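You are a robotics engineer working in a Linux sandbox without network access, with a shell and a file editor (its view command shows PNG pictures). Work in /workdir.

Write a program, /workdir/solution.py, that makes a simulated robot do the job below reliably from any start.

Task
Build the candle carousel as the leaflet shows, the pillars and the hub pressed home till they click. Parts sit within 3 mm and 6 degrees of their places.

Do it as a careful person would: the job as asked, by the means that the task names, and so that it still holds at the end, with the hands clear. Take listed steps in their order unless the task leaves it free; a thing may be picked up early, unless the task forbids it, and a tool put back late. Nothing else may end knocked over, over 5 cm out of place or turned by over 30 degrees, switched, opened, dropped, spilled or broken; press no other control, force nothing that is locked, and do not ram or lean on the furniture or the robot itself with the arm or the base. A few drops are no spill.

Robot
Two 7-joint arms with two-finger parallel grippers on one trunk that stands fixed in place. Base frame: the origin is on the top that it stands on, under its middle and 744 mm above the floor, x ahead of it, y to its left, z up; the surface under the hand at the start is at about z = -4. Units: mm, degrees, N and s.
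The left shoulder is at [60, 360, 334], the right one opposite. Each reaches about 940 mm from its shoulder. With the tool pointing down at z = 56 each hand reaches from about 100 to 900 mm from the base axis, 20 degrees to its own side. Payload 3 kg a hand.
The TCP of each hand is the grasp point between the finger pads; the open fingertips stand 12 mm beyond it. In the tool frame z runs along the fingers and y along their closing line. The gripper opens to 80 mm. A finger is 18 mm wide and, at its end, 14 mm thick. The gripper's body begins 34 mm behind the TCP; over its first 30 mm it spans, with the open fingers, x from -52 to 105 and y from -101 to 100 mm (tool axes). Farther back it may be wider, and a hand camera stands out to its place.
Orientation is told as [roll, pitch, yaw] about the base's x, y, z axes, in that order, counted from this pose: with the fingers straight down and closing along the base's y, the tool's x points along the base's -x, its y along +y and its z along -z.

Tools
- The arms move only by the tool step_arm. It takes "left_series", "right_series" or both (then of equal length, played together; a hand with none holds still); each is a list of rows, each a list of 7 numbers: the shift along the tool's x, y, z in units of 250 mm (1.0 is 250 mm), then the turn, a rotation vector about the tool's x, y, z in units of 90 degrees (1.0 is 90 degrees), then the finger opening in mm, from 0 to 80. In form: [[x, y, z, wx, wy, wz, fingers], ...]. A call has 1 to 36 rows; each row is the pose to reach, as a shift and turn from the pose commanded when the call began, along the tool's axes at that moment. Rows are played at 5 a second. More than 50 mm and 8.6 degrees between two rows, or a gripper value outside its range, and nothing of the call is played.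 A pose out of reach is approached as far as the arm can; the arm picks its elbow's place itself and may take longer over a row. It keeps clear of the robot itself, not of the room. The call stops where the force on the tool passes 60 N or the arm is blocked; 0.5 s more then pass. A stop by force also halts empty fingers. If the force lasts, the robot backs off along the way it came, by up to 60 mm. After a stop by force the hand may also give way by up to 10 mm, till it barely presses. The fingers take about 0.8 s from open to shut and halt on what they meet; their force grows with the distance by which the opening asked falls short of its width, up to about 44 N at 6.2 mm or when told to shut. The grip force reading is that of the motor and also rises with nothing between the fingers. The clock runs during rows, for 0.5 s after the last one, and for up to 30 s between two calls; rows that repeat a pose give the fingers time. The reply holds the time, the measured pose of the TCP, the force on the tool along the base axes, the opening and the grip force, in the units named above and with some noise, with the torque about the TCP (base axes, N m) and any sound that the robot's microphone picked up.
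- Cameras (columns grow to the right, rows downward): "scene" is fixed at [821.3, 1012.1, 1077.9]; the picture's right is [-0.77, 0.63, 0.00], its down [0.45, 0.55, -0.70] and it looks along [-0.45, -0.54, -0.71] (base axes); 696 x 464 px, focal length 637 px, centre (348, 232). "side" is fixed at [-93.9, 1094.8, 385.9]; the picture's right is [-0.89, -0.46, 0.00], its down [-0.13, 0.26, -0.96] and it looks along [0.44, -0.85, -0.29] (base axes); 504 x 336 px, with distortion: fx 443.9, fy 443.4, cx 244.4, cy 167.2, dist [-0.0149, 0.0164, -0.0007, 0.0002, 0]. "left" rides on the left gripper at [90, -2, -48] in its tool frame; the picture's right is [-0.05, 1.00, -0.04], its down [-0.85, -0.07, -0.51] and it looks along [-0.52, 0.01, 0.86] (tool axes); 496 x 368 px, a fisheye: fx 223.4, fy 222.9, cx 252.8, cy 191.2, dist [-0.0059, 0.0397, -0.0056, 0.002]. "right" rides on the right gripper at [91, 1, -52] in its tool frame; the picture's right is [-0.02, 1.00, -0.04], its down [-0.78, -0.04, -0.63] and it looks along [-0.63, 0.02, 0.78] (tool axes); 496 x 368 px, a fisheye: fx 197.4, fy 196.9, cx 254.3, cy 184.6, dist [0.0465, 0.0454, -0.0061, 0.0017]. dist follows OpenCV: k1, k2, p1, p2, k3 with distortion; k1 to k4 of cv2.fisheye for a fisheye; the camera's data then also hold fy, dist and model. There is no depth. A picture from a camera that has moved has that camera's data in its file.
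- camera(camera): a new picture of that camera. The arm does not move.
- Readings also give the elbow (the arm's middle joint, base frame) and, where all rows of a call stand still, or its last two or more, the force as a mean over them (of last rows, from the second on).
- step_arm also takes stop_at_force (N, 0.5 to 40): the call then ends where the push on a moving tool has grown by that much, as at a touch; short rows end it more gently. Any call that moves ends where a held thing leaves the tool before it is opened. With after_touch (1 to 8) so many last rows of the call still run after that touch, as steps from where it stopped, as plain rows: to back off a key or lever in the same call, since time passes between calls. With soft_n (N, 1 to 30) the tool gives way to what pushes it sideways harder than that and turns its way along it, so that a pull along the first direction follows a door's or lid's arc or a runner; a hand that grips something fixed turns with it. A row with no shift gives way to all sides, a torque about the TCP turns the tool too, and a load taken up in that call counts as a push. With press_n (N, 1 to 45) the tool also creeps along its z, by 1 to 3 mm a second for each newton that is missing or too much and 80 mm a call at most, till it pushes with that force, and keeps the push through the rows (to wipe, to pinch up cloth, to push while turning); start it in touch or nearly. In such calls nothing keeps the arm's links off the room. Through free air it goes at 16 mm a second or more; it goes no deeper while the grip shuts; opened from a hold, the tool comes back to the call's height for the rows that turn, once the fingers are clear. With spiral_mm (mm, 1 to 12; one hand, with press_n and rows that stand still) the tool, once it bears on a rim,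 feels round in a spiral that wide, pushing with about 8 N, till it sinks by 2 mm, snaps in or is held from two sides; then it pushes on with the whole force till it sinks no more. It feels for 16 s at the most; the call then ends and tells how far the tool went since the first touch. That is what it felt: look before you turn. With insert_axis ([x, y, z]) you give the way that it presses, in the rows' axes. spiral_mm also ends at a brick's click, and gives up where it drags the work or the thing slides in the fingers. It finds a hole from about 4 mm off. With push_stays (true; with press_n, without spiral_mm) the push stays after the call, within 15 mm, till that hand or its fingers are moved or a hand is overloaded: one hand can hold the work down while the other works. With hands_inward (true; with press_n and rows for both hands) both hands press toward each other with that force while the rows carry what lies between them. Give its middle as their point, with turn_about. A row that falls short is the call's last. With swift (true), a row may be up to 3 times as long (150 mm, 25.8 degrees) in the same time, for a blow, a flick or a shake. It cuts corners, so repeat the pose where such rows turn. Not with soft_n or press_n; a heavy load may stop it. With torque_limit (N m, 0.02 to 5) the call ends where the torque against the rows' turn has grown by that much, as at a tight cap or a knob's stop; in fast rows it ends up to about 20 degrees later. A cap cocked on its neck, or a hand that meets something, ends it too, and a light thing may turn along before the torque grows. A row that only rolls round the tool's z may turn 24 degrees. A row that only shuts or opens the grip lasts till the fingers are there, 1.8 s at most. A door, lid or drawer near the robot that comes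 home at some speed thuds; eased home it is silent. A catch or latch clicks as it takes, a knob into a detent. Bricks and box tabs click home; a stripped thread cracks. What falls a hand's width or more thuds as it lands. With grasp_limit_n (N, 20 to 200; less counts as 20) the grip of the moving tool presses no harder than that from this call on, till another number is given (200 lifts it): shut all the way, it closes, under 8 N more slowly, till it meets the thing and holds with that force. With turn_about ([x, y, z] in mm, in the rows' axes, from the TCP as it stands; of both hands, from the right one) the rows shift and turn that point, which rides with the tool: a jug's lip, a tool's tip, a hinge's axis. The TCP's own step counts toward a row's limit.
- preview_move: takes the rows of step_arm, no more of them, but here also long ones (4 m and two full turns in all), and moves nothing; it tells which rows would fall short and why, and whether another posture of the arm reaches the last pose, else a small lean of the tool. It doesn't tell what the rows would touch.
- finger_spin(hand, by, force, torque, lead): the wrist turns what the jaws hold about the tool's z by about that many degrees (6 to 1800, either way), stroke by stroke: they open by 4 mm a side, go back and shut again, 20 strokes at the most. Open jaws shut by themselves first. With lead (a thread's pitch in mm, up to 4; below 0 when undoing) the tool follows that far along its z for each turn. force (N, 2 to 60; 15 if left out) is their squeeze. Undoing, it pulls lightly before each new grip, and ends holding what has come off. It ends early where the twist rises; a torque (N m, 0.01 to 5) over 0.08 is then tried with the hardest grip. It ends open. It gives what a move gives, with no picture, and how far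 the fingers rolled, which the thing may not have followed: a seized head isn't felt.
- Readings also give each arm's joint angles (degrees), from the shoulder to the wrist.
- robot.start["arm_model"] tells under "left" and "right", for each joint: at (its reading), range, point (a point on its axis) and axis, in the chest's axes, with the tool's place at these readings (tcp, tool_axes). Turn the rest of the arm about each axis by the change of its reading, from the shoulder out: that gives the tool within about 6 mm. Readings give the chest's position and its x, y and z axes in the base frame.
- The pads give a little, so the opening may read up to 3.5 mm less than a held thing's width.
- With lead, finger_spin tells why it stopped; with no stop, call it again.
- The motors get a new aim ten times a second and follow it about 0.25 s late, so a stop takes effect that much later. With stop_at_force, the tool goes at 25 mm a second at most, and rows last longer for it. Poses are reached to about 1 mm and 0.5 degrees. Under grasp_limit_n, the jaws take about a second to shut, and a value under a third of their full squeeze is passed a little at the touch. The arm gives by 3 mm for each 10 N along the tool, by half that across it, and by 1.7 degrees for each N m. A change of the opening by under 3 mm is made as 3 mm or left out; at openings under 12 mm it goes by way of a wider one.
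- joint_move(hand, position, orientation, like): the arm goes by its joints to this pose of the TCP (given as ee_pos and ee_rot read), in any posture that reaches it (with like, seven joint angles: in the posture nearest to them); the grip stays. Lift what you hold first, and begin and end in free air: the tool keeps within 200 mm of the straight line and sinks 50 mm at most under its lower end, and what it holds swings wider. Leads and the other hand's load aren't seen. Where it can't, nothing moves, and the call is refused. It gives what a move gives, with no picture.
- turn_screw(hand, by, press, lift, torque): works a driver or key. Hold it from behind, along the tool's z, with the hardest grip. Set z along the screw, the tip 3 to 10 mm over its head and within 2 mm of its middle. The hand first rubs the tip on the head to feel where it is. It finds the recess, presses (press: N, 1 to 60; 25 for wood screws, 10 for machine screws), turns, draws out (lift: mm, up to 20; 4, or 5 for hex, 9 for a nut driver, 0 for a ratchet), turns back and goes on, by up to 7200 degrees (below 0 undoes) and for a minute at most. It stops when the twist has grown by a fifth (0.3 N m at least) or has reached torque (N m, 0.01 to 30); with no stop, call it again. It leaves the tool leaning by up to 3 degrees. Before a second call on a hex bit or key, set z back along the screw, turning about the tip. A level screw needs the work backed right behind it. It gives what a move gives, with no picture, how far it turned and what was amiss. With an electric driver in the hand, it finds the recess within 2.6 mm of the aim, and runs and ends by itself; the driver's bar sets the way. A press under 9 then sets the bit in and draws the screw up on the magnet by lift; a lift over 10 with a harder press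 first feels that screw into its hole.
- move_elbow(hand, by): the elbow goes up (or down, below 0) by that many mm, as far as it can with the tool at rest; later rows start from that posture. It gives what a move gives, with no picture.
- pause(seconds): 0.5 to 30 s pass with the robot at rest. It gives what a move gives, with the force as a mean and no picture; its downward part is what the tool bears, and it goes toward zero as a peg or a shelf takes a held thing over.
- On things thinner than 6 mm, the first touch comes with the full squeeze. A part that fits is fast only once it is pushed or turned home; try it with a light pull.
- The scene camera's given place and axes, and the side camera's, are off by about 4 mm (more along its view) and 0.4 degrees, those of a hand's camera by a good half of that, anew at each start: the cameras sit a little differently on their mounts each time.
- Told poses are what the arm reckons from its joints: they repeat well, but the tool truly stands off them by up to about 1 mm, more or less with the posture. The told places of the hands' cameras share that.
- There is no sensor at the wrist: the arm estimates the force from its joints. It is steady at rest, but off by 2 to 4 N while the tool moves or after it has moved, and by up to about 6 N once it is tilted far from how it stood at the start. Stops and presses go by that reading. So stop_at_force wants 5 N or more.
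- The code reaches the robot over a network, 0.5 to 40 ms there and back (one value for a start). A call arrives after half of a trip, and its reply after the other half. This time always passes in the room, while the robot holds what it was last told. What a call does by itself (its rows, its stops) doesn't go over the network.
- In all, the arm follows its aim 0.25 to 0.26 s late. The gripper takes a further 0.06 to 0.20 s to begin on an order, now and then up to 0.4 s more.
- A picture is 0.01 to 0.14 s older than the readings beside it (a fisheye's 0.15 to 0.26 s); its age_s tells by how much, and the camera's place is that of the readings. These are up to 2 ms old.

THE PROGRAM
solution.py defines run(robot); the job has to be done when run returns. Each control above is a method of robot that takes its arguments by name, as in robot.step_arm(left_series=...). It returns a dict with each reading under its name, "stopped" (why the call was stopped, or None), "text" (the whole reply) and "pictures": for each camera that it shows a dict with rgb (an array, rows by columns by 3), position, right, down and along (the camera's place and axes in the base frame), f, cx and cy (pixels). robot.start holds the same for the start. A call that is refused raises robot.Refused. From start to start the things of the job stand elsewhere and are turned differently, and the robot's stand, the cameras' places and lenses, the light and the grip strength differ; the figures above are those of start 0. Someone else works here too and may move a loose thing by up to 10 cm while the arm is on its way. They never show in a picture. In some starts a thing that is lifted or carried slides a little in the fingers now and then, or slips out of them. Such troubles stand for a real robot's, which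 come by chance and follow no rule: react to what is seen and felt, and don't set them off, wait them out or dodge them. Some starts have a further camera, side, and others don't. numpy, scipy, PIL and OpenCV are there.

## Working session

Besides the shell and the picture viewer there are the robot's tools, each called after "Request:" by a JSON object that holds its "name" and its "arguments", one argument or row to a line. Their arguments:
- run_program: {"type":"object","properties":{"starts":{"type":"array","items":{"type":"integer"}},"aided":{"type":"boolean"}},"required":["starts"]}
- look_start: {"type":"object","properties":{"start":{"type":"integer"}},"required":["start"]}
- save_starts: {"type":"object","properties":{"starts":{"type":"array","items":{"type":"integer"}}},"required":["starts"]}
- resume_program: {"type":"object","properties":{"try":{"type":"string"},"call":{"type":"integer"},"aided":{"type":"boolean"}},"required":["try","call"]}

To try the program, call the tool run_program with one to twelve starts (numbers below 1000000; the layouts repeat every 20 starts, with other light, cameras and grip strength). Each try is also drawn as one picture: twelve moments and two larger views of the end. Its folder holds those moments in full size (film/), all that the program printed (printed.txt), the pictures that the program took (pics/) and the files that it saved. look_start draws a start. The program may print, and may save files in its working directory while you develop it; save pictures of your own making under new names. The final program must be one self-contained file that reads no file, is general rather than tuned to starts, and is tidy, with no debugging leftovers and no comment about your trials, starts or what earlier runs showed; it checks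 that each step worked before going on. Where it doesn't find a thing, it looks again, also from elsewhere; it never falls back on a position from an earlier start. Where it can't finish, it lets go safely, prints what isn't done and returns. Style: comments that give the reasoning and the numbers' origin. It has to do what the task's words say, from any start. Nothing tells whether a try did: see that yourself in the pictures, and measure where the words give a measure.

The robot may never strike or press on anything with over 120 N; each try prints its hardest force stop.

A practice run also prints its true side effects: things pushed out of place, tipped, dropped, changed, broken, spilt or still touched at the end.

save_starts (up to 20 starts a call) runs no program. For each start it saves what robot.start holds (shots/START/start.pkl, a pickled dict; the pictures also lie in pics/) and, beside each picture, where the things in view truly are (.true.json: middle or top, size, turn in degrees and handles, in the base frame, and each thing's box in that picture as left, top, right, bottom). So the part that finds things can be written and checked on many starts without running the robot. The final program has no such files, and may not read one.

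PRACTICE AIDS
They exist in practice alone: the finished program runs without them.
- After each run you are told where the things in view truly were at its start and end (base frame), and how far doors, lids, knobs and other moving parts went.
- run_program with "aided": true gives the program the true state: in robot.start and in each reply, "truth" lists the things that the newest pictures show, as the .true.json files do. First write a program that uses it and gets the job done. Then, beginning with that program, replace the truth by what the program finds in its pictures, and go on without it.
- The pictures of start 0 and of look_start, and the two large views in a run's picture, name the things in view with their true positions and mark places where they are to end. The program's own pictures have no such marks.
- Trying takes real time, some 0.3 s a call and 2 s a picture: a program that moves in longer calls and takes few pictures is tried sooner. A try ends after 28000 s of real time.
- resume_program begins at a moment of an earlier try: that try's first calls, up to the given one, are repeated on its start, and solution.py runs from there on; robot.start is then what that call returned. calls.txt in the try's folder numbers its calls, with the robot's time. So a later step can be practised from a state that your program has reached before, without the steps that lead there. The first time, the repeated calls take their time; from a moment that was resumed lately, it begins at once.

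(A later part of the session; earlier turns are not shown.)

Request:
{"name": "resume_program", "arguments": {
  "try": "026_start6",
  "call": 237,
  "aided": true
}}

```text
start 6: the program ran to its end; ended at 330 s after 1 calls; force stops 0; side effects: the hand isn't clear of cc spindle; picture: runs/030_start6/film.png
truly, at the start (base frame, mm): carousel base middle [302.0, 40.0, 18.0], turned -74.0 degrees; spindle middle [466.0, 223.0, 104.0], turned -90.0 degrees; carousel disc middle [261.0, 242.0, 17.0], turned 22.0 degrees; fir tree middle [307.0, 369.0, 31.0], turned -127.0 degrees; toadstool middle [247.0, 323.0, 24.0], turned -1.0 degrees; wooden bell middle [223.0, 421.0, 25.0], turned 6.0 degrees; three-armed crown middle [354.0, -256.0, 22.0], turned -67.0 degrees; vane middle [248.0, -459.0, 25.0], turned -69.0 degrees; vane middle [293.0, -441.0, 25.0], turned -69.0 degrees; vane middle [338.0, -424.0, 25.0], turned -69.0 degrees; vane middle [382.0, -406.0, 25.0], turned -69.0 degrees; vane middle [427.0, -389.0, 24.0], turned -69.0 degrees; vane middle [472.0, -371.0, 24.0], turned -69.0 degrees; small red candle middle [346.0, 367.0, 36.0], turned -148.0 degrees; small red candle middle [372.0, 314.0, 36.0], turned -140.0 degrees; small red candle middle [372.0, 268.0, 36.0], turned 19.0 degrees
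truly, at the end (base frame, mm): carousel base middle [302.0, 40.0, 18.0], turned -74.0 degrees; spindle middle [299.0, 39.0, 121.0], turned -124.0 degrees; carousel disc middle [301.0, 40.0, 62.0], turned 44.0 degrees; fir tree middle [307.0, 369.0, 31.0], turned -127.0 degrees; toadstool middle [219.0, 248.0, 13.0], turned -19.0 degrees; wooden bell middle [267.0, 31.0, 75.0], turned -125.0 degrees; three-armed crown middle [354.0, -256.0, 22.0], turned -67.0 degrees; vane middle [248.0, -459.0, 25.0], turned -69.0 degrees; vane middle [293.0, -441.0, 25.0], turned -69.0 degrees; vane middle [338.0, -424.0, 25.0], turned -69.0 degrees; vane middle [382.0, -406.0, 25.0], turned -69.0 degrees; vane middle [427.0, -389.0, 24.0], turned -69.0 degrees; vane middle [472.0, -371.0, 24.0], turned -69.0 degrees; small red candle middle [346.0, 367.0, 36.0], turned -148.0 degrees; small red candle middle [372.0, 314.0, 36.0], turned -140.0 degrees; small red candle middle [372.0, 268.0, 36.0], turned 19.0 degrees
```

```bash
cd /workdir && dev/pp.sh 030_start6
```

```text
[237 0s] PICK toadstool left [218. 248. 15.] yaw -26 tilt 27 cost 7.5 q [ 37. -1. -5. 170. 8. 38. -4.] cpu 2
e(seats) in seats:
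 ~~~~~~~~~~~~^^^^^^^
 File "solution.py", line 1981, in advance
 action(stand, move.grip)
 ~~~~~~^^^^^^^^^^^^^^^^^^
 File "solution.py", line 2298, in <lambda>
 old=getattr(cls,name); setattr(cls,name,lambda s,*a,**k:f(old,s,*a,**k))
 ~^^^^^^^^^^^^^^
 File "solution.py", line 2337, in _
 r=old(s,stand,grip)
 File "solution.py", line 2078, in pick
 self.take_hold(stand, grip)
 ~~~~~~~~~~~~~~^^^^^^^^^^^^^
 File "solution.py", line 2051, in take_hold
 arm.travel(stand.posture)
 ~~~~~~~~~~^^^^^^^^^^^^^^^
 File "solution.py", line 1339, in travel
 route = route or self.route(self.joints, posture) or (self.climb() and self.route(self.joints, posture))
 ~~~~~~~~~~^^^^^^^^^^^^^^^^^^^^^^
 File "solution.py", line 1318, in route
 balls = self.surroundings()
 File "solution.py", line 1255, in surroundings
 return np.vstack([self.fixtures(), self.barred, other + (0, 0, 0, BERTH), np.c_[load, np.zeros(len(load))]])
 ^^^^^^^^^^^
AttributeError: 'Arm' object has no attribute 'barred'

 
```

```bash
cd /workdir && sed -i 's/dict(known_width=a.width)/dict(known_width=a.width,barred=np.zeros((0,4)))/' dev/hooks.py; python3 dev/build.py resume=026_start6:237 stop=candle
```

```text
2400 lines
```

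Request:
{"name": "resume_program", "arguments": {
  "try": "026_start6",
  "call": 237,
  "aided": true
}}

```text
start 6: the program ran to its end; ended at 846 s after 415 calls; force stops 0; side effects: none; picture: runs/031_start6/film.png
truly, at the start (base frame, mm): carousel base middle [302.0, 40.0, 18.0], turned -74.0 degrees; spindle middle [466.0, 223.0, 104.0], turned -90.0 degrees; carousel disc middle [261.0, 242.0, 17.0], turned 22.0 degrees; fir tree middle [307.0, 369.0, 31.0], turned -127.0 degrees; toadstool middle [247.0, 323.0, 24.0], turned -1.0 degrees; wooden bell middle [223.0, 421.0, 25.0], turned 6.0 degrees; three-armed crown middle [354.0, -256.0, 22.0], turned -67.0 degrees; vane middle [248.0, -459.0, 25.0], turned -69.0 degrees; vane middle [293.0, -441.0, 25.0], turned -69.0 degrees; vane middle [338.0, -424.0, 25.0], turned -69.0 degrees; vane middle [382.0, -406.0, 25.0], turned -69.0 degrees; vane middle [427.0, -389.0, 24.0], turned -69.0 degrees; vane middle [472.0, -371.0, 24.0], turned -69.0 degrees; small red candle middle [346.0, 367.0, 36.0], turned -148.0 degrees; small red candle middle [372.0, 314.0, 36.0], turned -140.0 degrees; small red candle middle [372.0, 268.0, 36.0], turned 19.0 degrees
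truly, at the end (base frame, mm): carousel base middle [302.0, 40.0, 18.0], turned -74.0 degrees; spindle middle [300.0, 43.0, 121.0], turned -125.0 degrees; carousel disc middle [301.0, 41.0, 62.0], turned 43.0 degrees; fir tree middle [306.0, 369.0, 31.0], turned -128.0 degrees; toadstool middle [165.0, 3.0, 8.0], turned 54.0 degrees; wooden bell middle [267.0, 34.0, 75.0], turned -126.0 degrees; three-armed crown middle [354.0, -256.0, 22.0], turned -67.0 degrees; vane middle [248.0, -459.0, 25.0], turned -69.0 degrees; vane middle [293.0, -441.0, 25.0], turned -69.0 degrees; vane middle [338.0, -424.0, 25.0], turned -69.0 degrees; vane middle [382.0, -406.0, 25.0], turned -69.0 degrees; vane middle [427.0, -389.0, 24.0], turned -69.0 degrees; vane middle [472.0, -371.0, 24.0], turned -69.0 degrees; small red candle middle [345.0, 367.0, 36.0], turned -148.0 degrees; small red candle middle [371.0, 314.0, 36.0], turned -140.0 degrees; small red candle middle [371.0, 268.0, 36.0], turned 19.0 degrees
```

```bash
cd /workdir && dev/pp.sh 031_start6
```

```text
[237 0s] PICK toadstool left [218. 248. 15.] yaw -26 tilt 27 cost 7.5 q [ 37. -1. -5. 170. 8. 38. -4.] cpu 2
[243 336s] sight toadstool agr 0.77 n 179 d [ 2. -0.2 1.7] rot [ 3.2 -0.5 -2.1] |  [-0.6 0.1 -0.1] foot -7.0 tilt 83 yaw -19.0
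[246 340s] feel miss [ 1.8 -1.2 3.2] dF [ 0.1 0.8 -1.6]
[248 341s] sight toadstool agr 0.78 n 429 d [-0.1 0. 0.2] rot [-0.8 -3.2 0.6] |  [-0.5 0.1 -0.1] foot -7.0 tilt 83 yaw -19.0
[253 346s] width 46.5 exp 46.3
[258 358s] feel miss [-0.8 1.1 -0.2] dF [-1.4 -0.9 1.1]
[260 360s] !! toadstool: it was put down, as this grip leads nowhere
[267 369s] search toadstool {} [] 0.7s
[267 369s] PICK toadstool left [439. 4. 10.] yaw -10 tilt 13 cost 0.3 q [ 42. 27. 0. 124. 8. 41. 25.] cpu 4
[271 373s] sight toadstool agr 0.83 n 181 d [ 0.5 -0.3 -0.1] rot [ 0.8 1.2 -0. ] |  [-0.7 -0.5 1.4] foot -12.0 tilt 83 yaw -5.0
[274 378s] feel miss [-0.7 -0.7 1.8] dF [-0.4 0.2 -0.2]
[276 379s] sight toadstool agr 0.78 n 436 d [-0.3 -0.1 1.1] rot [ 0.6 5.6 -1.4] |  [-0.1 -0.5 0.3] foot -12.0 tilt 83 yaw -5.0
[282 384s] width 46.5 exp 46.3
[285 390s] feel miss [-0.2 -0.7 0.8] dF [ 0.2 -0.6 2.6]
[287 392s] !! toadstool: it was put down, as this grip leads nowhere
[294 400s] search toadstool {} [] 0.7s
[294 400s] PICK toadstool left [440. 2. 8.] yaw -26 tilt 13 cost 0.2 q [ 43. 28. 0. 122. 5. 43. 13.] cpu 6
[298 406s] sight toadstool agr 0.78 n 184 d [ 0.9 -0.5 0.5] rot [ 1.2 -0.9 -0.5] |  [-1. 0.4 0.2] foot -12.0 tilt 83 yaw -20.0
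[301 410s] feel miss [ 0.2 -0. 2.3] dF [0.2 1.8 4.5]
[303 410s] sight toadstool agr 0.75 n 441 d [-0. 0.1 0.4] rot [ 0.6 0.8 -0.2] |  [-1. 0.2 -0.1] foot -12.0 tilt 83 yaw -20.0
[310 417s] !! toadstool: the left arm stopped: out of reach
[313 424s] feel miss [-0.1 -0.3 0.3] dF [-0.9 -0.2 2.1]
[315 426s] !! toadstool: it was put down, as this grip leads nowhere
[322 434s] search toadstool {} [] 0.7s
[322 434s] PICK toadstool left [441. 1. 10.] yaw 5 tilt 8 cost 0.4 q [ 43. 26. 0. 126. 7. 35. 41.] cpu 8
[326 439s] sight toadstool agr 0.86 n 178 d [ 0.8 -0.3 -0.3] rot [-0.1 -2.2 -0. ] |  [-1.3 -0.4 1.2] foot -12.0 tilt 83 yaw 9.0
[328 442s] feel miss [ 0.3 -0. -0.1] dF [0.1 1.1 1.2]
[330 443s] sight toadstool agr 0.79 n 443 d [-0.3 -0.1 0.8] rot [ 0.3 -4.4 0.3] |  [-0.8 -0.3 0.3] foot -12.0 tilt 83 yaw 9.0
[336 448s] width 46.5 exp 46.3
[341 462s] feel miss [ 0.3 -0.6 0.8] dF [ 0.7 -0.9 -0.5]
[343 464s] !! toadstool: it was put down, as this grip leads nowhere
[351 473s] search toadstool {} [] 0.9s
[354 481s] PICK toadstool right [165. 4. 10.] yaw 169 tilt 13 cost 0.8 q [ 71. 11. 1. 155. -45. 20. -54.] cpu 11
[360 491s] sight toadstool agr 0.87 n 171 d [-0.9 0.2 0.4] rot [-0. -0.2 -0.7] |  [1. 0.2 0.4] foot -12.0 tilt 83 yaw 174.0
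[363 495s] feel miss [-0. -0. 0.4] dF [0.2 0. 2. ]
[365 496s] sight toadstool agr 0.81 n 403 d [-0. -0.1 0.6] rot [-0.1 -1. -0.5] |  [ 0.9 0.3 -0.2] foot -12.0 tilt 83 yaw 174.0
[371 501s] width 46.5 exp 46.3
[375 513s] feel miss [-0.2 0. 0.7] dF [-0.6 0.8 2.2]
[377 515s] !! toadstool: it was put down, as this grip leads nowhere
[384 522s] search toadstool {} [] 0.6s
[384 522s] PICK toadstool right [440. 2. 10.] yaw 19 tilt 9 cost 0.2 q [ 43. 27. 0. 126. 10. 35. 15.] cpu 13
[388 528s] sight toadstool agr 0.87 n 175 d [0.6 0.2 1.3] rot [ 1.5 -1.7 0.1] |  [-1.1 -0.6 -0.5] foot -12.0 tilt 84 yaw 24.0
[391 532s] feel miss [ 0. -0.7 1.2] dF [ 2.5 -0.1 0.8]
[393 532s] sight toadstool agr 0.84 n 401 d [-0.5 0.1 1.2] rot [ 0.9 -1.7 -0.1] |  [-0.5 -0.6 -1.6] foot -12.0 tilt 84 yaw 24.0
[399 538s] width 46.5 exp 46.3
[403 545s] feel miss [0.3 0.5 2.1] dF [3.9 1.2 3.1]
[405 547s] !! toadstool: it was put down, as this grip leads nowhere
[412 554s] search toadstool {} [] 0.8s
[412 554s] PICK toadstool right [442. 3. 10.] yaw 20 tilt -1 cost 0.2 q [ 43. 25. 0. 133. 5. 21. 19.] cpu 15
[416 560s] sight toadstool agr 0.85 n 181 d [0.2 0.2 1. ] rot [ 1. -0.1 0.4] |  [-0.2 -0.4 -0.5] foot -12.0 tilt 84 yaw 24.0
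```

```bash
cd /workdir/dev && cat > t35.py <<'EOF'
from snapl import load
G,b=load('031_start6',267); globals().update({k:v for k,v in G.items() if k not in('print','run','sys')}); w=b.world
th=w.the('toadstool'); print(P(th.pose),th.pose[:3,2],th.skin[:,2].min(),w.table)
grip=FOOT_GRIPS['toadstool'][0]
for arm in b.arms:
    grasps = {key: grasp_of(grip, w.scale, *key) for key in product(grip.turns, grip.tilts, grip.rolls)}
    grasps = {key: T for key, T in grasps.items() if abs((th.pose @ T)[2, 1]) < 0.15 < -(th.pose @ T)[2, 2]}
    print(len(grasps),[(k[:2],round(s.cost,1),round(s.strain,1)) for k,s in plan_picks(w,arm,[th],grip,grasps)][:30])
m=plan_rescue(w,b.arms,th); print(m.cost,m.grip[:3])
EOF
python3 t35.py | sed 's/np.float64//g'
```

```text
[442.3  26.4   4.6] lean 81.8 yaw 162.6 [-0.14 -0.98  0.14] -5.895222550324241 -3.907200976797968
78 []
78 []
15.325726438568427 ((0, 0, (24.0)), (48.0), (64.0))
```

```bash
cd /workdir && cat > /tmp/e5.py <<'EOF'
import sys; sys.path.insert(0,'/workdir/dev')
from ed import *
span('i','def plan_rest(','def meeting_poses','''def plan_rest(world, arm, lying):
    """A move that sets the held part, as it was lying, on the bare table between the trays."""
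    thing, base, balls, moves = arm.held, world.the("base"), arm.fixtures(), []
    foot = vec(*apply(lying, thing.shape.middle)[:2], apply(lying, thing.shape.skin)[:, 2].min())
    grasp, tall = shifted(lying, -foot) @ inverse(thing.local), balls[balls[:, 2] + balls[:, 3] > world.table + 35]
    for x, y, yaw in product(range(200, 601, 40), (-30, 0, 30), range(0, 360, 20)):
        seat = Seat(thing.kind, base, inverse(base.pose) @ upright((x, y, world.table), yaw), 0, 360)
        stand = Stand(arm, seat, grasp, arm.width + 16, 50, balls)
        if stand.cost < np.inf and arm.gap(thing.shape, stand.tool @ thing.local, balls) > 10:
            # With 115 mm free all round, the gripper can come back with any turn.
            crowding = max(115 - (norm(tall[:, :2] - (x, y)) - tall[:, 3]).min(), 0)
            moves.append(Move(stand.cost + crowding / 2, None, stand, None))
    return cheapest(moves, NO_MOVE)


''')
EOF
python3 /tmp/e5.py; python3 dev/calls.py 031_start6 left 303 311 | cut -c1-170;  python3 dev/build.py resume=026_start6:237 stop=candle
```

```text
304 step_ 441.5 1.2 11.2 F 0.4 2.0 7.0 w 62.4 q 43 35 0 119 3 40 14 [0.2, 0.0, 0.1]
305 step_ 441.4 1.3 11.0 F 2.1 1.0 8.2 w 62.4 q 43 35 0 120 4 39 14 [0.5, 0.2, 0.9]
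306 step_ 441.4 1.3 11.0 F 2.1 1.0 8.2 w 62.4 q 43 35 0 120 4 39 14 [0.4, 0.2, 0.6]
307 step_ 441.5 1.4 11.0 F 1.5 -0.9 8.1 w 62.7 q 43 35 0 120 4 39 14 [0.4, 0.2, 0.6]
308 step_ 440.0 0.1 11.0 F -0.2 -3.1 7.1 w 46.5 q 43 35 0 119 3 40 14 [0.0, 0.0, 0.0]
309 step_ 438.8 3.3 14.0 F 1.1 -0.7 -1.4 w 46.5 q 44 35 -1 120 3 40 14 [2.0, 0.3, -7.7]
310 pause 439.0 3.1 14.3 F 1.1 -0.7 -1.5 w 46.5 q 44 35 -1 120 3 40 14 
311 step_ 439.2 3.4 54.1 F 0.1 -1.2 -0.5 w 46.5 q 44 29 -1 121 3 44 15 [10.3, 2.4, -38.8]
2403 lines
```

Request:
{"name": "resume_program", "arguments": {
  "try": "026_start6",
  "call": 237,
  "aided": true
}}

```text
start 6: the program ran to its end; ended at 721 s after 283 calls; force stops 0; side effects: none; picture: runs/032_start6/film.png
truly, at the start (base frame, mm): carousel base middle [302.0, 40.0, 18.0], turned -74.0 degrees; spindle middle [466.0, 223.0, 104.0], turned -90.0 degrees; carousel disc middle [261.0, 242.0, 17.0], turned 22.0 degrees; fir tree middle [307.0, 369.0, 31.0], turned -127.0 degrees; toadstool middle [247.0, 323.0, 24.0], turned -1.0 degrees; wooden bell middle [223.0, 421.0, 25.0], turned 6.0 degrees; three-armed crown middle [354.0, -256.0, 22.0], turned -67.0 degrees; vane middle [248.0, -459.0, 25.0], turned -69.0 degrees; vane middle [293.0, -441.0, 25.0], turned -69.0 degrees; vane middle [338.0, -424.0, 25.0], turned -69.0 degrees; vane middle [382.0, -406.0, 25.0], turned -69.0 degrees; vane middle [427.0, -389.0, 24.0], turned -69.0 degrees; vane middle [472.0, -371.0, 24.0], turned -69.0 degrees; small red candle middle [346.0, 367.0, 36.0], turned -148.0 degrees; small red candle middle [372.0, 314.0, 36.0], turned -140.0 degrees; small red candle middle [372.0, 268.0, 36.0], turned 19.0 degrees
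truly, at the end (base frame, mm): carousel base middle [302.0, 40.0, 18.0], turned -74.0 degrees; spindle middle [300.0, 43.0, 121.0], turned -121.0 degrees; carousel disc middle [301.0, 41.0, 62.0], turned 48.0 degrees; fir tree middle [307.0, 369.0, 31.0], turned -128.0 degrees; toadstool middle [308.0, 74.0, 74.0], turned -172.0 degrees; wooden bell middle [269.0, 30.0, 76.0], turned -121.0 degrees; three-armed crown middle [354.0, -256.0, 22.0], turned -67.0 degrees; vane middle [248.0, -459.0, 25.0], turned -69.0 degrees; vane middle [293.0, -441.0, 25.0], turned -69.0 degrees; vane middle [338.0, -424.0, 25.0], turned -69.0 degrees; vane middle [382.0, -406.0, 25.0], turned -69.0 degrees; vane middle [427.0, -389.0, 24.0], turned -69.0 degrees; vane middle [472.0, -371.0, 24.0], turned -69.0 degrees; small red candle middle [345.0, 367.0, 36.0], turned -148.0 degrees; small red candle middle [372.0, 314.0, 36.0], turned -140.0 degrees; small red candle middle [372.0, 268.0, 36.0], turned 19.0 degrees
```

```bash
cd /workdir && dev/pp.sh 032_start6 32
```

```text
[237 0s] PICK toadstool left [218. 248. 15.] yaw -26 tilt 27 cost 7.5 q [ 37. -1. -5. 170. 8. 38. -4.] cpu 2
[243 336s] sight toadstool agr 0.78 n 177 d [ 1.8 -0.2 1.8] rot [ 3.1 0.3 -1.9] |  [-0.5 0. -0.3] foot -7.0 tilt 83 yaw -19.0
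[246 340s] feel miss [ 1.4 -0.7 2.8] dF [-0.5 -0.1 -0.8]
[248 341s] sight toadstool agr 0.78 n 438 d [ 0.1 -0. 0.5] rot [-0.5 -1.8 0. ] |  [-0.5 0. -0.7] foot -7.0 tilt 83 yaw -19.0
[253 346s] width 46.9 exp 46.3
[256 356s] feel miss [-0.1 -0. 0.7] dF [-0.7 0. 4.8]
[258 359s] !! toadstool: it was put down, as this grip leads nowhere
[265 367s] search toadstool {} [] 0.7s
[265 367s] PICK toadstool left [440. -1. 10.] yaw -4 tilt 9 cost 0.3 q [ 43. 27. 0. 125. 7. 36. 33.] cpu 4
[269 372s] sight toadstool agr 0.84 n 183 d [ 0.5 -0.6 0. ] rot [-0.8 -5.2 -0.4] |  [-0.9 -0.6 0.8] foot -12.0 tilt 83 yaw 0.0
[271 375s] feel miss [-0.1 -0.9 -0.2] dF [-0.6 -0.2 1.4]
[273 376s] sight toadstool agr 0.76 n 436 d [-0.1 0.1 0.4] rot [-0. -3.4 0.6] |  [-0.9 -0.7 0.5] foot -12.0 tilt 83 yaw 0.0
[279 381s] width 46.5 exp 46.3
[282 390s] feel miss [-0.5 -0.2 0.9] dF [ 0.8 -1.1 0.6]
[284 392s] !! toadstool: it was put down, as this grip leads nowhere
[291 401s] search toadstool {} [] 0.4s
[293 407s] PICK toadstool right [478. -30. 10.] yaw -2 tilt -6 cost 0.3 q [ 39. 25. -1. 134. -4. 15. 45.] cpu 6
[299 416s] sight toadstool agr 0.86 n 185 d [ 0.3 -0.6 1.6] rot [ 0.5 1. -0.4] |  [-0.7 -0.3 -0.9] foot -12.0 tilt 84 yaw 0.0
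[301 419s] feel miss [ 0.2 -0.3 0.4] dF [-0.2 0. -0.1]
[303 420s] sight toadstool agr 0.84 n 422 d [-0.7 0.2 1. ] rot [ 1. 9.8 -1.1] |  [-0. -0.5 -1.7] foot -12.0 tilt 84 yaw 0.0
[309 426s] width 46.9 exp 46.3
[313 434s] feel miss [0.2 0.5 2.6] dF [-3.1 1.7 9.1]
[315 436s] !! toadstool: it was put down, as this grip leads nowhere
[322 444s] search toadstool {} [] 0.6s
[322 444s] PICK toadstool right [440. -29. 9.] yaw 17 tilt -1 cost 0.2 q [ 40. 23. 1. 137. 6. 19. 19.] cpu 8
[326 450s] sight toadstool agr 0.88 n 179 d [0.7 0.5 1.4] rot [ 0.8 -1.2 -0. ] |  [-1. -0. -0.6] foot -12.0 tilt 84 yaw 20.0
[329 453s] feel miss [ 0.7 -0.1 0.9] dF [-1.3 0.5 2.8]
[331 454s] sight toadstool agr 0.82 n 418 d [-0.9 -0.3 1.4] rot [ 0.3 -1.2 -0.4] |  [ 0.1 0.3 -1.9] foot -12.0 tilt 84 yaw 20.0
[337 460s] width 46.5 exp 46.3
[341 467s] feel miss [0.5 0.2 2.7] dF [ 0.2 -2.3 0.6]
[343 469s] !! toadstool: it was put down, as this grip leads nowhere
[350 477s] search toadstool {} [] 0.6s
```

```bash
cd /workdir/dev && grep '!!\|PICK\|PLACE' ../runs/032_start6/printed.txt | sed 's/  */ /g' | cut -c1-150 | tail -22; cat > t35.py <<'EOF'
from snapl import load
G,b=load('032_start6',291); globals().update({k:v for k,v in G.items() if k not in('print','run','sys')}); w=b.world
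th=w.the('toadstool'); print(P(th.pose),th.pose[:3,2],th.skin[:,2].min(),w.table,P(w.the('leaflet').pose))
grip=FOOT_GRIPS['toadstool'][0]
arm=b.arms[0]; hand=arm.hand(42)
grasps = {key: grasp_of(grip, w.scale, *key) for key in product(grip.turns, grip.tilts, grip.rolls)}
grasps = {key: T for key, T in grasps.items() if abs((th.pose @ T)[2, 1]) < 0.05 < -(th.pose @ T)[2, 2]-0.5}
for k,T in grasps.items():
    s=Stand(arm,th,T,42,50,arm.fixtures([th])); print(k,s.cost,round(th.shape.clearance(hand,s.grasp),1),{t.kind:round(g) for t in w.things if t is not th for g in [arm.gap(hand,s.tool,w.obstacles([x for x in w.things if x is not t]))] if g<10})
EOF
python3 t35.py | sed 's/np.float64//g'
```

```text
[350 477s] PICK toadstool right [441. -30. 9.] yaw 17 tilt -3 cost 0.2 q [ 40. 22. 0. 138. 3. 16. 21.] cpu 11
[370 501s] !! toadstool: it was put down, as this grip leads nowhere
[377 508s] PICK toadstool right [434. -11. 11.] yaw 107 tilt -13 cost 6.2 q [ 55. 23. -8. 136. 50. 15. -108.] cpu 12
[394 532s] PICK toadstool left [400. 27. 422.] yaw 54 tilt 43 cost 5.2 q [ 23. -25. -10. 129. 49. 82. 49.] cpu 13
[412 559s] PLACE toadstool left [309. 73. 92.] yaw 44 tilt 18 cost 2.5 q [ 48. -2. -1. 158. 41. 28. 54.] cpu 14
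[428 575s] !! tree: no hand can take it
[435 587s] !! tree: no hand can take it
[441 596s] !! tree: no hand can take it
[447 606s] !! tree: no hand can take it
[453 615s] !! tree: no hand can take it
[459 624s] !! tree: no hand can take it
[465 633s] !! tree: no hand can take it
[471 643s] !! tree: no hand can take it
[477 652s] !! tree: no hand can take it
[483 661s] !! tree: no hand can take it
[489 670s] !! tree: no hand can take it
[495 680s] !! tree: no hand can take it
[501 689s] !! tree: no hand can take it
[507 698s] !! tree: no hand can take it
[513 707s] !! tree: no hand can take it
[519 716s] !! tree: no hand can take it
[520 721s] !! Not done: no hand can take it; not mounted: tree, candle, candle, candle, pillar, pillar, pillar, crown, hub, vane, vane, vane, vane, va
[479.8  -7.2   4.7] lean 82.9 yaw 170.3 [-0.06 -0.99  0.12] -5.658107225734895 -3.907200976797968 [530.3  17.4  -1.9] lean 0.0 yaw 1.9
(132, -100, 0) inf 10.4 {'leaflet': -23}
(132, -110, 0) inf 10.4 {'leaflet': -25}
(132, -120, 0) inf 10.3 {'base': 9, 'leaflet': -27}
(132, -130, 0) inf 10.4 {'base': -2, 'leaflet': -25}
(132, -90, 0) inf 10.4 {'leaflet': -23}
(132, -80, 0) inf 10.4 {'leaflet': -21}
(132, -70, 0) inf 10.4 {'leaflet': -22}
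(132, -60, 0) inf 10.4 {'leaflet': -20}
(132, -50, 0) inf 6.9 {'leaflet': -26}
(132, -40, 0) inf 1.2 {'leaflet': -23}
(312, 100, 0) inf 10.4 {'leaflet': -23}
(312, 110, 0) inf 10.4 {'leaflet': -25}
(312, 120, 0) inf 10.4 {'base': 7, 'leaflet': -27}
(312, 130, 0) inf 10.4 {'base': 0, 'leaflet': -28}
(312, 90, 0) inf 10.4 {'leaflet': -23}
(312, 80, 0) inf 10.4 {'leaflet': -21}
(312, 70, 0) inf 10.4 {'leaflet': -22}
(312, 60, 0) inf 10.4 {'leaflet': -20}
(312, 50, 0) inf 6.9 {'leaflet': -26}
(312, 40, 0) inf -1.4 {'leaflet': -25}
```

```bash
cd /workdir/dev && cat > t35.py <<'EOF'
from snapl import load
G,b=load('032_start6',435); globals().update({k:v for k,v in G.items() if k not in('print','run','sys')}); w=b.world
th=w.the('tree'); print(P(th.pose),[(t.kind,t.pose[:2,3].round()) for t in w.things if norm(t.middle-th.middle)<200])
for z in (33.5,38,48):
  for arm in b.arms:
    out=[]
    for tilt in (0,10,-10,15,20,-20,25,30,-30,36,42,-42,50):
        grip=GRIPS['tree']._replace(point=(0,0,z))
        grasps={t:grasp_of(grip,w.scale,t,tilt) for t in grip.turns}
        ps=[s for k,s in plan_picks(w,arm,[th],grip,grasps)]
        out.append((tilt,len(ps),round(float(min([s.cost+s.strain for s in ps],default=-1)),1)))
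    print(z,arm.name,out)
EOF
python3 t35.py | sed 's/np.float64//g'; grep -l "plan_move\|next_move" *.py
```

```text
[307.  369.6   1.3] lean 0.1 yaw 0.0 [('pillar', array([440., 370.])), ('pillar', array([483., 409.])), ('pillar', array([441., 336.])), ('tree', array([307., 370.])), ('candle', array([345., 368.])), ('candle', array([371., 315.])), ('candle', array([372., 269.]))]
33.5 left [(0, 30, inf), (10, 28, inf), (-10, 26, inf), (15, 7, inf), (20, 4, inf), (-20, 4, inf), (25, 2, inf), (30, 1, inf), (-30, 1, inf), (36, 1, inf), (42, 1, inf), (-42, 0, -1.0), (50, 0, -1.0)]
33.5 right [(0, 30, inf), (10, 26, inf), (-10, 15, inf), (15, 14, inf), (20, 10, inf), (-20, 3, inf), (25, 4, inf), (30, 0, -1.0), (-30, 0, -1.0), (36, 0, -1.0), (42, 0, -1.0), (-42, 0, -1.0), (50, 0, -1.0)]
38 left [(0, 32, inf), (10, 30, inf), (-10, 28, inf), (15, 18, 18.3), (20, 4, inf), (-20, 5, 27.8), (25, 3, inf), (30, 1, inf), (-30, 1, inf), (36, 1, inf), (42, 1, inf), (-42, 0, -1.0), (50, 1, inf)]
38 right [(0, 32, inf), (10, 29, inf), (-10, 20, inf), (15, 22, 26.3), (20, 9, inf), (-20, 4, inf), (25, 4, inf), (30, 0, -1.0), (-30, 3, inf), (36, 0, -1.0), (42, 0, -1.0), (-42, 0, -1.0), (50, 0, -1.0)]
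48 left [(0, 40, inf), (10, 38, inf), (-10, 38, inf), (15, 28, inf), (20, 17, 7.3), (-20, 15, 11.8), (25, 11, 14.3), (30, 1, inf), (-30, 1, inf), (36, 1, inf), (42, 1, inf), (-42, 0, -1.0), (50, 1, inf)]
48 right [(0, 40, inf), (10, 34, inf), (-10, 25, inf), (15, 27, 12.2), (20, 18, 16.5), (-20, 12, 25.4), (25, 12, 26.1), (30, 0, -1.0), (-30, 3, inf), (36, 0, -1.0), (42, 0, -1.0), (-42, 0, -1.0), (50, 0, -1.0)]
t14.py
t17.py
```

```bash
cd /workdir/dev && cat t17.py; ls ../runs | tr '\n' ' '; ls ../shots | tr '\n' ' '; du -sh ../runs; df -h /workdir | tail -1
```

```text
"why no plan: t17.py run n"
import sys,collections
from snapl import load
G,b=load(sys.argv[1],int(sys.argv[2])); globals().update({k:v for k,v in G.items() if k!='print'})
S=[]; old=Stand.__init__
def init(s,arm,subject,grasp,opening,*a,**k): old(s,arm,subject,grasp,opening,*a,**k); s.opening=opening; S.append(s)
Stand.__init__=init
seats=next(filter(None,map(b.open_seats,STEPS)))
t=time.process_time()
try: m=b.next_move(seats); print('plan',m.cost,[(e.arm.name,e.tool[:3,3].round(),e.posture.round(),round(np.degrees(np.arcsin(e.tool[2,0])))) for e in (m.pick,m.place) if e])
except Failed as e: print(e)
print('cpu',time.process_time()-t)
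R=collections.defaultdict(list)
for s in S: R[s.arm.name,type(s.subject).__name__,round(np.degrees(np.arcsin(s.grasp[2,0])))].append(s)
if len(sys.argv)<4:
  for k,v in sorted(R.items()):
    ok=[s for s in v if s.cost<np.inf]
    print(k,v[0].tool[:3,3].round(),len(v),'fit',len(ok),'posture',sum(s.posture is not None for s in ok[:60]),'best gap %.1f'%max(s.arm.gap(s.arm.hand(s.opening),s.tool,s.balls) for s in v))
002_start0 003_start0 004_start9 005_start4 006_start0 006_start1 006_start100 006_start12 006_start17 006_start19 006_start2 006_start3 006_start5 006_start6 006_start7 006_start8 006_start9 007_start0 008_start0 009_start0 009_start2 009_start3 009_start4 010_start0 011_start0 011_start2 011_start3 011_start4 012_start2 013_start2 014_start2 015_start2 016_start2 017_start2 018_start2 019_start0 019_start1 019_start10 019_start11 019_start12 019_start3 019_start4 019_start5 019_start6 019_start7 019_start8 019_start9 020_start5 021_start0 021_start1 021_start10 021_start3 021_start4 021_start5 021_start6 021_start7 021_start8 021_start9 022_start5 023_start5 024_start5 025_start5 026_start1 026_start11 026_start12 026_start13 026_start14 026_start15 026_start16 026_start17 026_start18 026_start19 026_start6 026_start7 027_start0 028_start19 029_start6 030_start6 031_start6 032_start6 0 1 10 11 12 13 14 15 16 17 18 19 2 3 4 5 6 7 8 9 3.6G	../runs
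/dev/vda        252G  5.1G   77G   7% /
```

```bash
cd /workdir && cat > /tmp/e6.py <<'EOF'
import sys; sys.path.insert(0,'/workdir/dev')
from ed import *
span('i','def plan_rescue(','def meeting_poses','''def ground_grasps(grip, scale, lying):
    """The wide gripper gets down to a lying part only from above and with its closing line about level."""
    grasps = {key: grasp_of(grip, scale, *key) for key in product(grip.turns, grip.tilts, grip.rolls)}
    return {key: T for key, T in grasps.items() if abs((lying @ T)[2, 1]) < 0.15 < -(lying @ T)[2, 2]}


def plan_rescue(world, arms, thing):
    """A pick of a fallen part by its foot; else, to move it to where there is room, by its middle or its ends."""
    grips, height, best = FOOT_GRIPS[thing.kind], 2 * thing.shape.middle[2] / world.scale, NO_MOVE
    stopgaps = [grip._replace(tilts=[*STEEP, *UPENDED]) for grip in GRIPS[thing.kind]]
    if thing.kind in SPOTS:
        stopgaps.append(Grip((0, 0, height / 2), height, height + 16, (0,), rolls=(90, -90, 80, -80, 100, -100)))
    for (rank, grip), arm in product(enumerate(grips + stopgaps), arms):
        reluctance = 40 * (rank >= len(grips))
        if reluctance < best.cost:
            picks = plan_picks(world, arm, [thing], grip, ground_grasps(grip, world.scale, thing.pose))
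            best = cheapest([Move(reluctance + stand.cost + grip.tilts.index(tilt) / 3, stand, None, grip)
                             for (_, tilt, _), stand in picks], best)
    return best


def plan_rest(world, arm, lying):
    """A move that sets the held part, as it was lying, on the bare table between the trays.

    Its pick is the one to follow, for which there has to be room too.
    """
    thing, base, balls, moves = arm.held, world.the("base"), arm.fixtures(), []
    lying = shifted(lying, -vec(*apply(lying, thing.shape.middle)[:2], apply(lying, thing.shape.skin)[:, 2].min()))
    grip = (FOOT_GRIPS[thing.kind] * int(lean_of(lying) > 45) + GRIPS[thing.kind])[0]
    again = min(ground_grasps(grip, world.scale, lying).values(), key=lambda T: (lying @ T)[2, 2],
                default=inverse(thing.local))
    for x, y, yaw in product(range(180, 601, 30), (-30, 0, 30), range(0, 360, 20)):
        seat = Seat(thing.kind, base, inverse(base.pose) @ upright((x, y, world.table), yaw) @ lying, 0, 360)
        if arm.gap(thing.shape, seat.pose, balls) > 15:
            place = Stand(arm, seat, inverse(thing.local), arm.width + 16, 50, balls)
            pick = Stand(arm, seat, again, grip.opening, 50, balls)
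            moves.append(Move(place.cost + pick.cost, pick, place, grip))
    return cheapest(moves, NO_MOVE)


''')
span('i','GRIPS = {\n    # Tall','# On its way down','''# Each kind's grips, the best first; the higher ones keep the gripper's body over close neighbours.
GRIPS = {
    # Tall parts are held as far down as that body, 34 mm behind the TCP, allows.
    "spindle": [Grip((0, 0, 192), 6, 28, STEEP)],
    "pillar": [Grip((0, 0, 148), 16, 36, STEEP, range(0, 360, 12))],
    "disc": [Grip((0, 0, 34), 17, 32, STEEP), Grip((0, 0, 39), 17, 32, STEEP)],
    "toadstool": [Grip((0, 0, 41), 28, 44, LEANING), Grip((0, 0, 45), 28, 38, LEANING)],
    "bell": [Grip((0, 0, 39), 20, 40, LEANING), Grip((0, 0, 44), 19, 32, LEANING)],
    # At the rims of its tiers; its slopes would squeeze it out.
    "tree": [Grip((0, 0, 33.5), 22.8, 40, LEANING), Grip((0, 0, 49), 15.8, 30, LEANING)],
    "candle": [Grip((0, 0, z), 14, 30, LEANING, range(0, 360, 12)) for z in (56, 66)],
    "crown": [Grip((0, 0, 22), 28, 44, STEEP)],
    "hub": [Grip((0, 0, 34), 58, 76, STEEP, range(0, 360, 15)), Grip((0, 0, 42), 58, 70, STEEP)],
    "vane": [Grip(VANE_BLOCK, 12, 28, STEEP, (0, 180))],
}
''')
sub('i','LEANING = (20, 25, 15, 30, 36, 42, 50, -20, -30)  # the wrist leans away from the spindle\n','LEANING = (20, 25, 15, 30, 36, 42, 50, -20, -30, 8, -10, 0)  # the wrist leans away from the spindle\nVANE_BLOCK = (18.5, 0, 34)\n')
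sub('i','GRIPS["vane"].point','VANE_BLOCK')
sub('i','''def plan_move(world, arms, things, seats, grip):
    """The cheapest move of one of the things to one of the seats; a part that is held already has no pick."""
    holder, best = next((arm for arm in arms if arm.held), None), NO_MOVE
''','''def plan_move(world, arms, things, seats, grips):
    """The cheapest move of one of the things to one of the seats; a part that is held already has no pick."""
    holder, grip, best = next((arm for arm in arms if arm.held), None), grips[0], NO_MOVE
''')
sub('i','''            best = cheapest(moves, best)
    return best


def ground''','''            best = cheapest(moves, best)
    return best if best.place or holder or len(grips) < 2 else plan_move(world, arms, things, seats, grips[1:])


def ground''')
sub('i','place = Stand(arm, seat, grasps[turned], grip.width + 7, seat.depth + 25, balls)','place = Stand(arm, seat, grasps[turned], opening, seat.depth + 25, balls)')
sub('i','''            balls, moves = arm.fixtures(passed), []
''','''            balls, opening, moves = arm.fixtures(passed), (arm.width if holder else grip.width) + 7, []
''')
sub('k','(goals, SIDE_GRIP) if raised','(goals, [SIDE_GRIP]) if raised')
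EOF
python3 /tmp/e6.py; cat > dev/kinsim.py <<'EOF'
"kinsim.py from to [drop|kind] [v]: plans and travels on jittered layouts with an ideal robot and no vision"
import sys,glob,pickle,types,time,subprocess,os,io,zlib,traceback
p=f'/tmp/ks_{os.getpid()}.py'; subprocess.run(['python3','/workdir/dev/build.py','final','out='+p],capture_output=True)
H=open('/workdir/dev/hooks.py').read()
exec(compile(open(p).read(),p,'exec')); exec(H[H.index('class Un('):H.index('def snap(')]); exec(H[H.index('def upgrade('):H.index('real_run=')])
import builtins; np.set_printoptions(suppress=True,precision=1,linewidth=200)
LAY={}
for f in sorted(glob.glob('/workdir/runs/019_*/snaps.pkl')+glob.glob('/workdir/runs/02[16]_*/snaps.pkl')): LAY[int(f.split('start')[1].split('/')[0])]=f
MODE=sys.argv[3] if len(sys.argv)>3 else ''; V='v' in sys.argv[3:]
class Fake:
    class Refused(Exception): pass
    def reply(s,stopped=None):
        o={'stopped':stopped}
        for a in B.arms:
            T=s.T[a.name]; o.update({a.name+'_ee_rot':Rotation.from_matrix(T[:3,:3]@FINGERS_DOWN).as_euler('xyz',degrees=True),a.name+'_ee_pos':T[:3,3],a.name+'_joint angles':s.q[a.name],a.name+'_wrist_force':(0,0,0),a.name+'_gripper_width':s.w[a.name]})
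        return o
    def pause(s,seconds): return s.reply()
    def joint_move(s,hand,position,orientation,like):
        a=B.arms[hand=='right']; s.q[hand]=vec(*like); s.T[hand]=a.chain.forward(s.q[hand])[0]; return s.reply()
    def step_arm(s,**k):
        hand='left' if 'left_series' in k else 'right'; a=B.arms[hand=='right']; T0=s.T[hand]
        for r in np.array(k[hand+'_series']):
            T=T0@pose(r[:3]*250,turn(r[3:6]*90)); q=a.chain.solve(T,s.q[hand])
            if q is None: break
            s.q[hand],s.T[hand],s.w[hand]=q,T,r[6] or s.shut[hand]
        return s.reply()
LOG=[]
def print(*a):
    LOG.append(' '.join(map(str,a)))
    if V: builtins.print('   ',*a)
NS=types.SimpleNamespace
Arm.look=lambda s:NS(); Lookout.watch=lambda s,a:NS(); Builder.sight=lambda s,t,v:NS(pose=t.pose); Builder.check=lambda s,*a:None
Builder.sight_held=lambda s,*a,**k:None; Builder.press=lambda s,a,seat:a.heard.add('snap')
def loc(s,t,views,*a): t.lost=not views; return bool(views)
Lookout.locate=loc
opick,oplace=Builder.pick,Builder.place
def drop(w,th,centre,spread,standing=False):
    sh=th.shape
    for _ in range(500):
        if standing: T=upright(th.pose[:3,3]*UP,rng.uniform(0,360))
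        else:
            rests=[d for d in sh.rests if (abs(d[2])<0.7 or th.kind in THREADED+('vane',))]
            R=turn(UP*rng.uniform(0,360))@turn_onto(rests[rng.integers(len(rests))]+1e-6,-UP)
            T=pose((*-(R@sh.middle)[:2],w.table+4.8-(sh.skin@R[2]).min()),R)
        T=shifted(T,(*(centre[:2]+rng.normal(size=2)*spread),0)); spread*=1.01
        b=w.obstacles([th,w.the('tray')]); tr=w.the('tray')
        if sh.distance(apply(inverse(T),b[:,:3])).min()>(8 if standing else 0.5) and tr.shape.distance(apply(inverse(tr.pose)@T,sh.skin)).min()>-1.5 and apply(T,sh.skin)[:,0].min()>170: return T
    return th.pose
def pick(s,stand,grip):
    global DROP
    REC.shut[stand.arm.name]=grip.width*s.world.scale-1; th=stand.subject; COST.append((round(stand.cost+stand.strain),'pick '+th.kind))
    if V: builtins.print('PICK',th.kind,stand.arm.name,stand.tool[:3,3].round(),stand.tool[:3,2],round(stand.cost,1),round(stand.strain,1),stand.posture.round(),grip.point)
    home=th.pose; opick(s,stand,grip)
    if DROP and th.kind==DROP[0]:
        DROP[1]-=1
        if DROP[1]<0:
            DROP=None; th.attach(None); th.pose=home; th.pose=drop(s.world,th,th.middle,30); th.lost=True; th.staged=False; stand.arm.grip(30)
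            raise Slipped(f'DROP {th.kind} {th.middle.round()} z {th.pose[:3,2]}')
def place(s,stand,grip):
    k=stand.arm.held.kind; COST.append((round(stand.cost+stand.strain),'place '+k))
    if V: builtins.print('PLACE',k,stand.arm.name,stand.tool[:3,3].round(),stand.tool[:3,2],round(stand.cost,1),round(stand.strain,1),stand.posture.round())
    oplace(s,stand,grip)
    if KIND and not DROP and all(t.seat in s.seats.values() for kk in (SPOTS if KIND in SPOTS else [KIND]) for t in s.world.all(kk)): raise Done()
class Done(BaseException): pass
Builder.pick,Builder.place=pick,place
ok=0
for seed in range(int(sys.argv[1]),int(sys.argv[2])):
    rng=np.random.default_rng(seed); REC=Fake(); S=pickle.load(open(LAY[seed%20],'rb')); B=Un(io.BytesIO(zlib.decompress(S[min(S)]))).load(); upgrade(B); w=B.world
    B.lookout=Lookout(w,B.arms)
    REC.q={a.name:a.joints for a in B.arms}; REC.T={a.name:a.pose for a in B.arms}; REC.w={a.name:a.width for a in B.arms}; REC.shut={}
    if seed>=20:
        figs=[w.the(k) for k in SPOTS]; ps=[t.pose for t in figs]
        for t,i in zip(figs,rng.permutation(3)): t.pose=ps[i]
        for t in figs+w.all('hub')+w.all('disc'):
            for _ in range(20):
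                T=shifted(t.pose,(*rng.uniform(-10,10,2),0))
                if t.shape.distance(apply(inverse(T),w.obstacles([t,w.the('tray')])[:,:3])).min()>14: t.pose=T; break
        for k in ('base','disc','hub'): w.the(k).pose=w.the(k).pose@upright((0,0,0),rng.uniform(0,360))
        M=upright((*rng.uniform(-15,15,2),0),rng.uniform(-1.5,1.5))
        for t in w.things: t.pose=M@t.pose
    KIND=DROP=None
    if MODE not in ('','v'):
        KIND=str(rng.choice(['spindle','disc',*SPOTS,'candle','pillar','crown','hub','vane'] if MODE=='drop' else list(SPOTS) if MODE=='fig' else [MODE])); DROP=[KIND,rng.integers(COUNTS[KIND])]
        for step in STEPS:
            if any(p[0]==KIND for p in step): break
            for seat in B.open_seats(step):
                t=next(t for t in w.all(seat.kind) if not t.seat); t.attach(seat.owner,seat); t.pose=seat.pose
    LOG.clear(); COST=[]; t0=time.process_time(); res='ok'
    try: B.build(); B.park()
    except Done: pass
    except Failed as e: res='FAILED'
    except Exception: res='CRASH '+traceback.format_exc()[-600:]
    ok+=res=='ok'; u=[l for i,l in enumerate(LOG) if l not in LOG[:i]]
    if res!='ok' or len(LOG)>bool(KIND)*2 or V: builtins.print(seed,res,f'{time.process_time()-t0:.0f}s',len(LOG),u[:5],max(COST,default=''),flush=True)
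builtins.print('ok',ok)
EOF
cd dev; export OMP_NUM_THREADS=1 OPENBLAS_NUM_THREADS=1; time (python3 kinsim.py 0 10 > /tmp/k1.txt 2>&1 & python3 kinsim.py 10 20 > /tmp/k2.txt 2>&1; wait); cat /tmp/k1.txt /tmp/k2.txt | cut -c1-300
```

```text
1 FAILED 24s 16 ['vane: the fingers shut to 10.4 mm'] (20, 'place disc')
Traceback (most recent call last):
  File "/workdir/dev/kinsim.py", line 68, in <module>
    rng=np.random.default_rng(seed); REC=Fake(); S=pickle.load(open(LAY[seed%20],'rb')); B=Un(io.BytesIO(zlib.decompress(S[min(S)]))).load(); upgrade(B); w=B.world
                                                                    ~~~^^^^^^^^^
KeyError: 2
10 FAILED 26s 16 ['vane: the fingers shut to 10.3 mm'] (19, 'place tree')
11 FAILED 31s 16 ['vane: the fingers shut to 10.3 mm'] (20, 'place tree')
12 FAILED 25s 16 ['vane: the fingers shut to 10.2 mm'] (17, 'place vane')
14 FAILED 28s 16 ['vane: the fingers shut to 10.2 mm'] (17, 'place vane')
15 FAILED 29s 16 ['vane: the fingers shut to 10.9 mm'] (18, 'place bell')
16 FAILED 25s 16 ['vane: the fingers shut to 10.2 mm'] (21, 'place tree')
17 FAILED 27s 16 ['vane: the fingers shut to 10.3 mm'] (30, 'place tree')
18 FAILED 20s 16 ['vane: the fingers shut to 10.8 mm'] (16, 'pick bell')
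19 FAILED 21s 16 ['vane: the fingers shut to 10.8 mm'] (14, 'place vane')
ok 1
real	4m6.278s
user	5m8.039s
sys	0m0.244s
```

```bash
cd /workdir/dev && python3 - <<'EOF'
from ed import *
K='/workdir/dev/kinsim.py'
sub(K,"REC.shut[stand.arm.name]=grip.width*s.world.scale-1; th=","th=")
sub(K,"class Done(","otake=Builder.take_hold\ndef take(s,stand,grip): REC.shut[stand.arm.name]=grip.width*s.world.scale-1; otake(s,stand,grip)\nBuilder.take_hold=take\nclass Done(")
sub(K,"LAY[seed%20]","LAY.get(seed%20,LAY[3])")
sub(K,"glob.glob('/workdir/runs/02[16]_*/snaps.pkl')): LAY[int(f.split('start')[1].split('/')[0])]=f","glob.glob('/workdir/runs/02[16]_*/snaps.pkl')+glob.glob('/workdir/runs/033_*/snaps.pkl')): LAY[int(f.split('start')[1].split('/')[0])%20]=f")
EOF
export OMP_NUM_THREADS=1 OPENBLAS_NUM_THREADS=1; (nohup sh -c 'python3 kinsim.py 0 120 drop > /tmp/k1.txt 2>&1; python3 kinsim.py 20 50 > /tmp/k2.txt 2>&1' >/dev/null 2>&1 &) ; sleep 5; cd ..; python3 dev/build.py
```

```text
2414 lines
```

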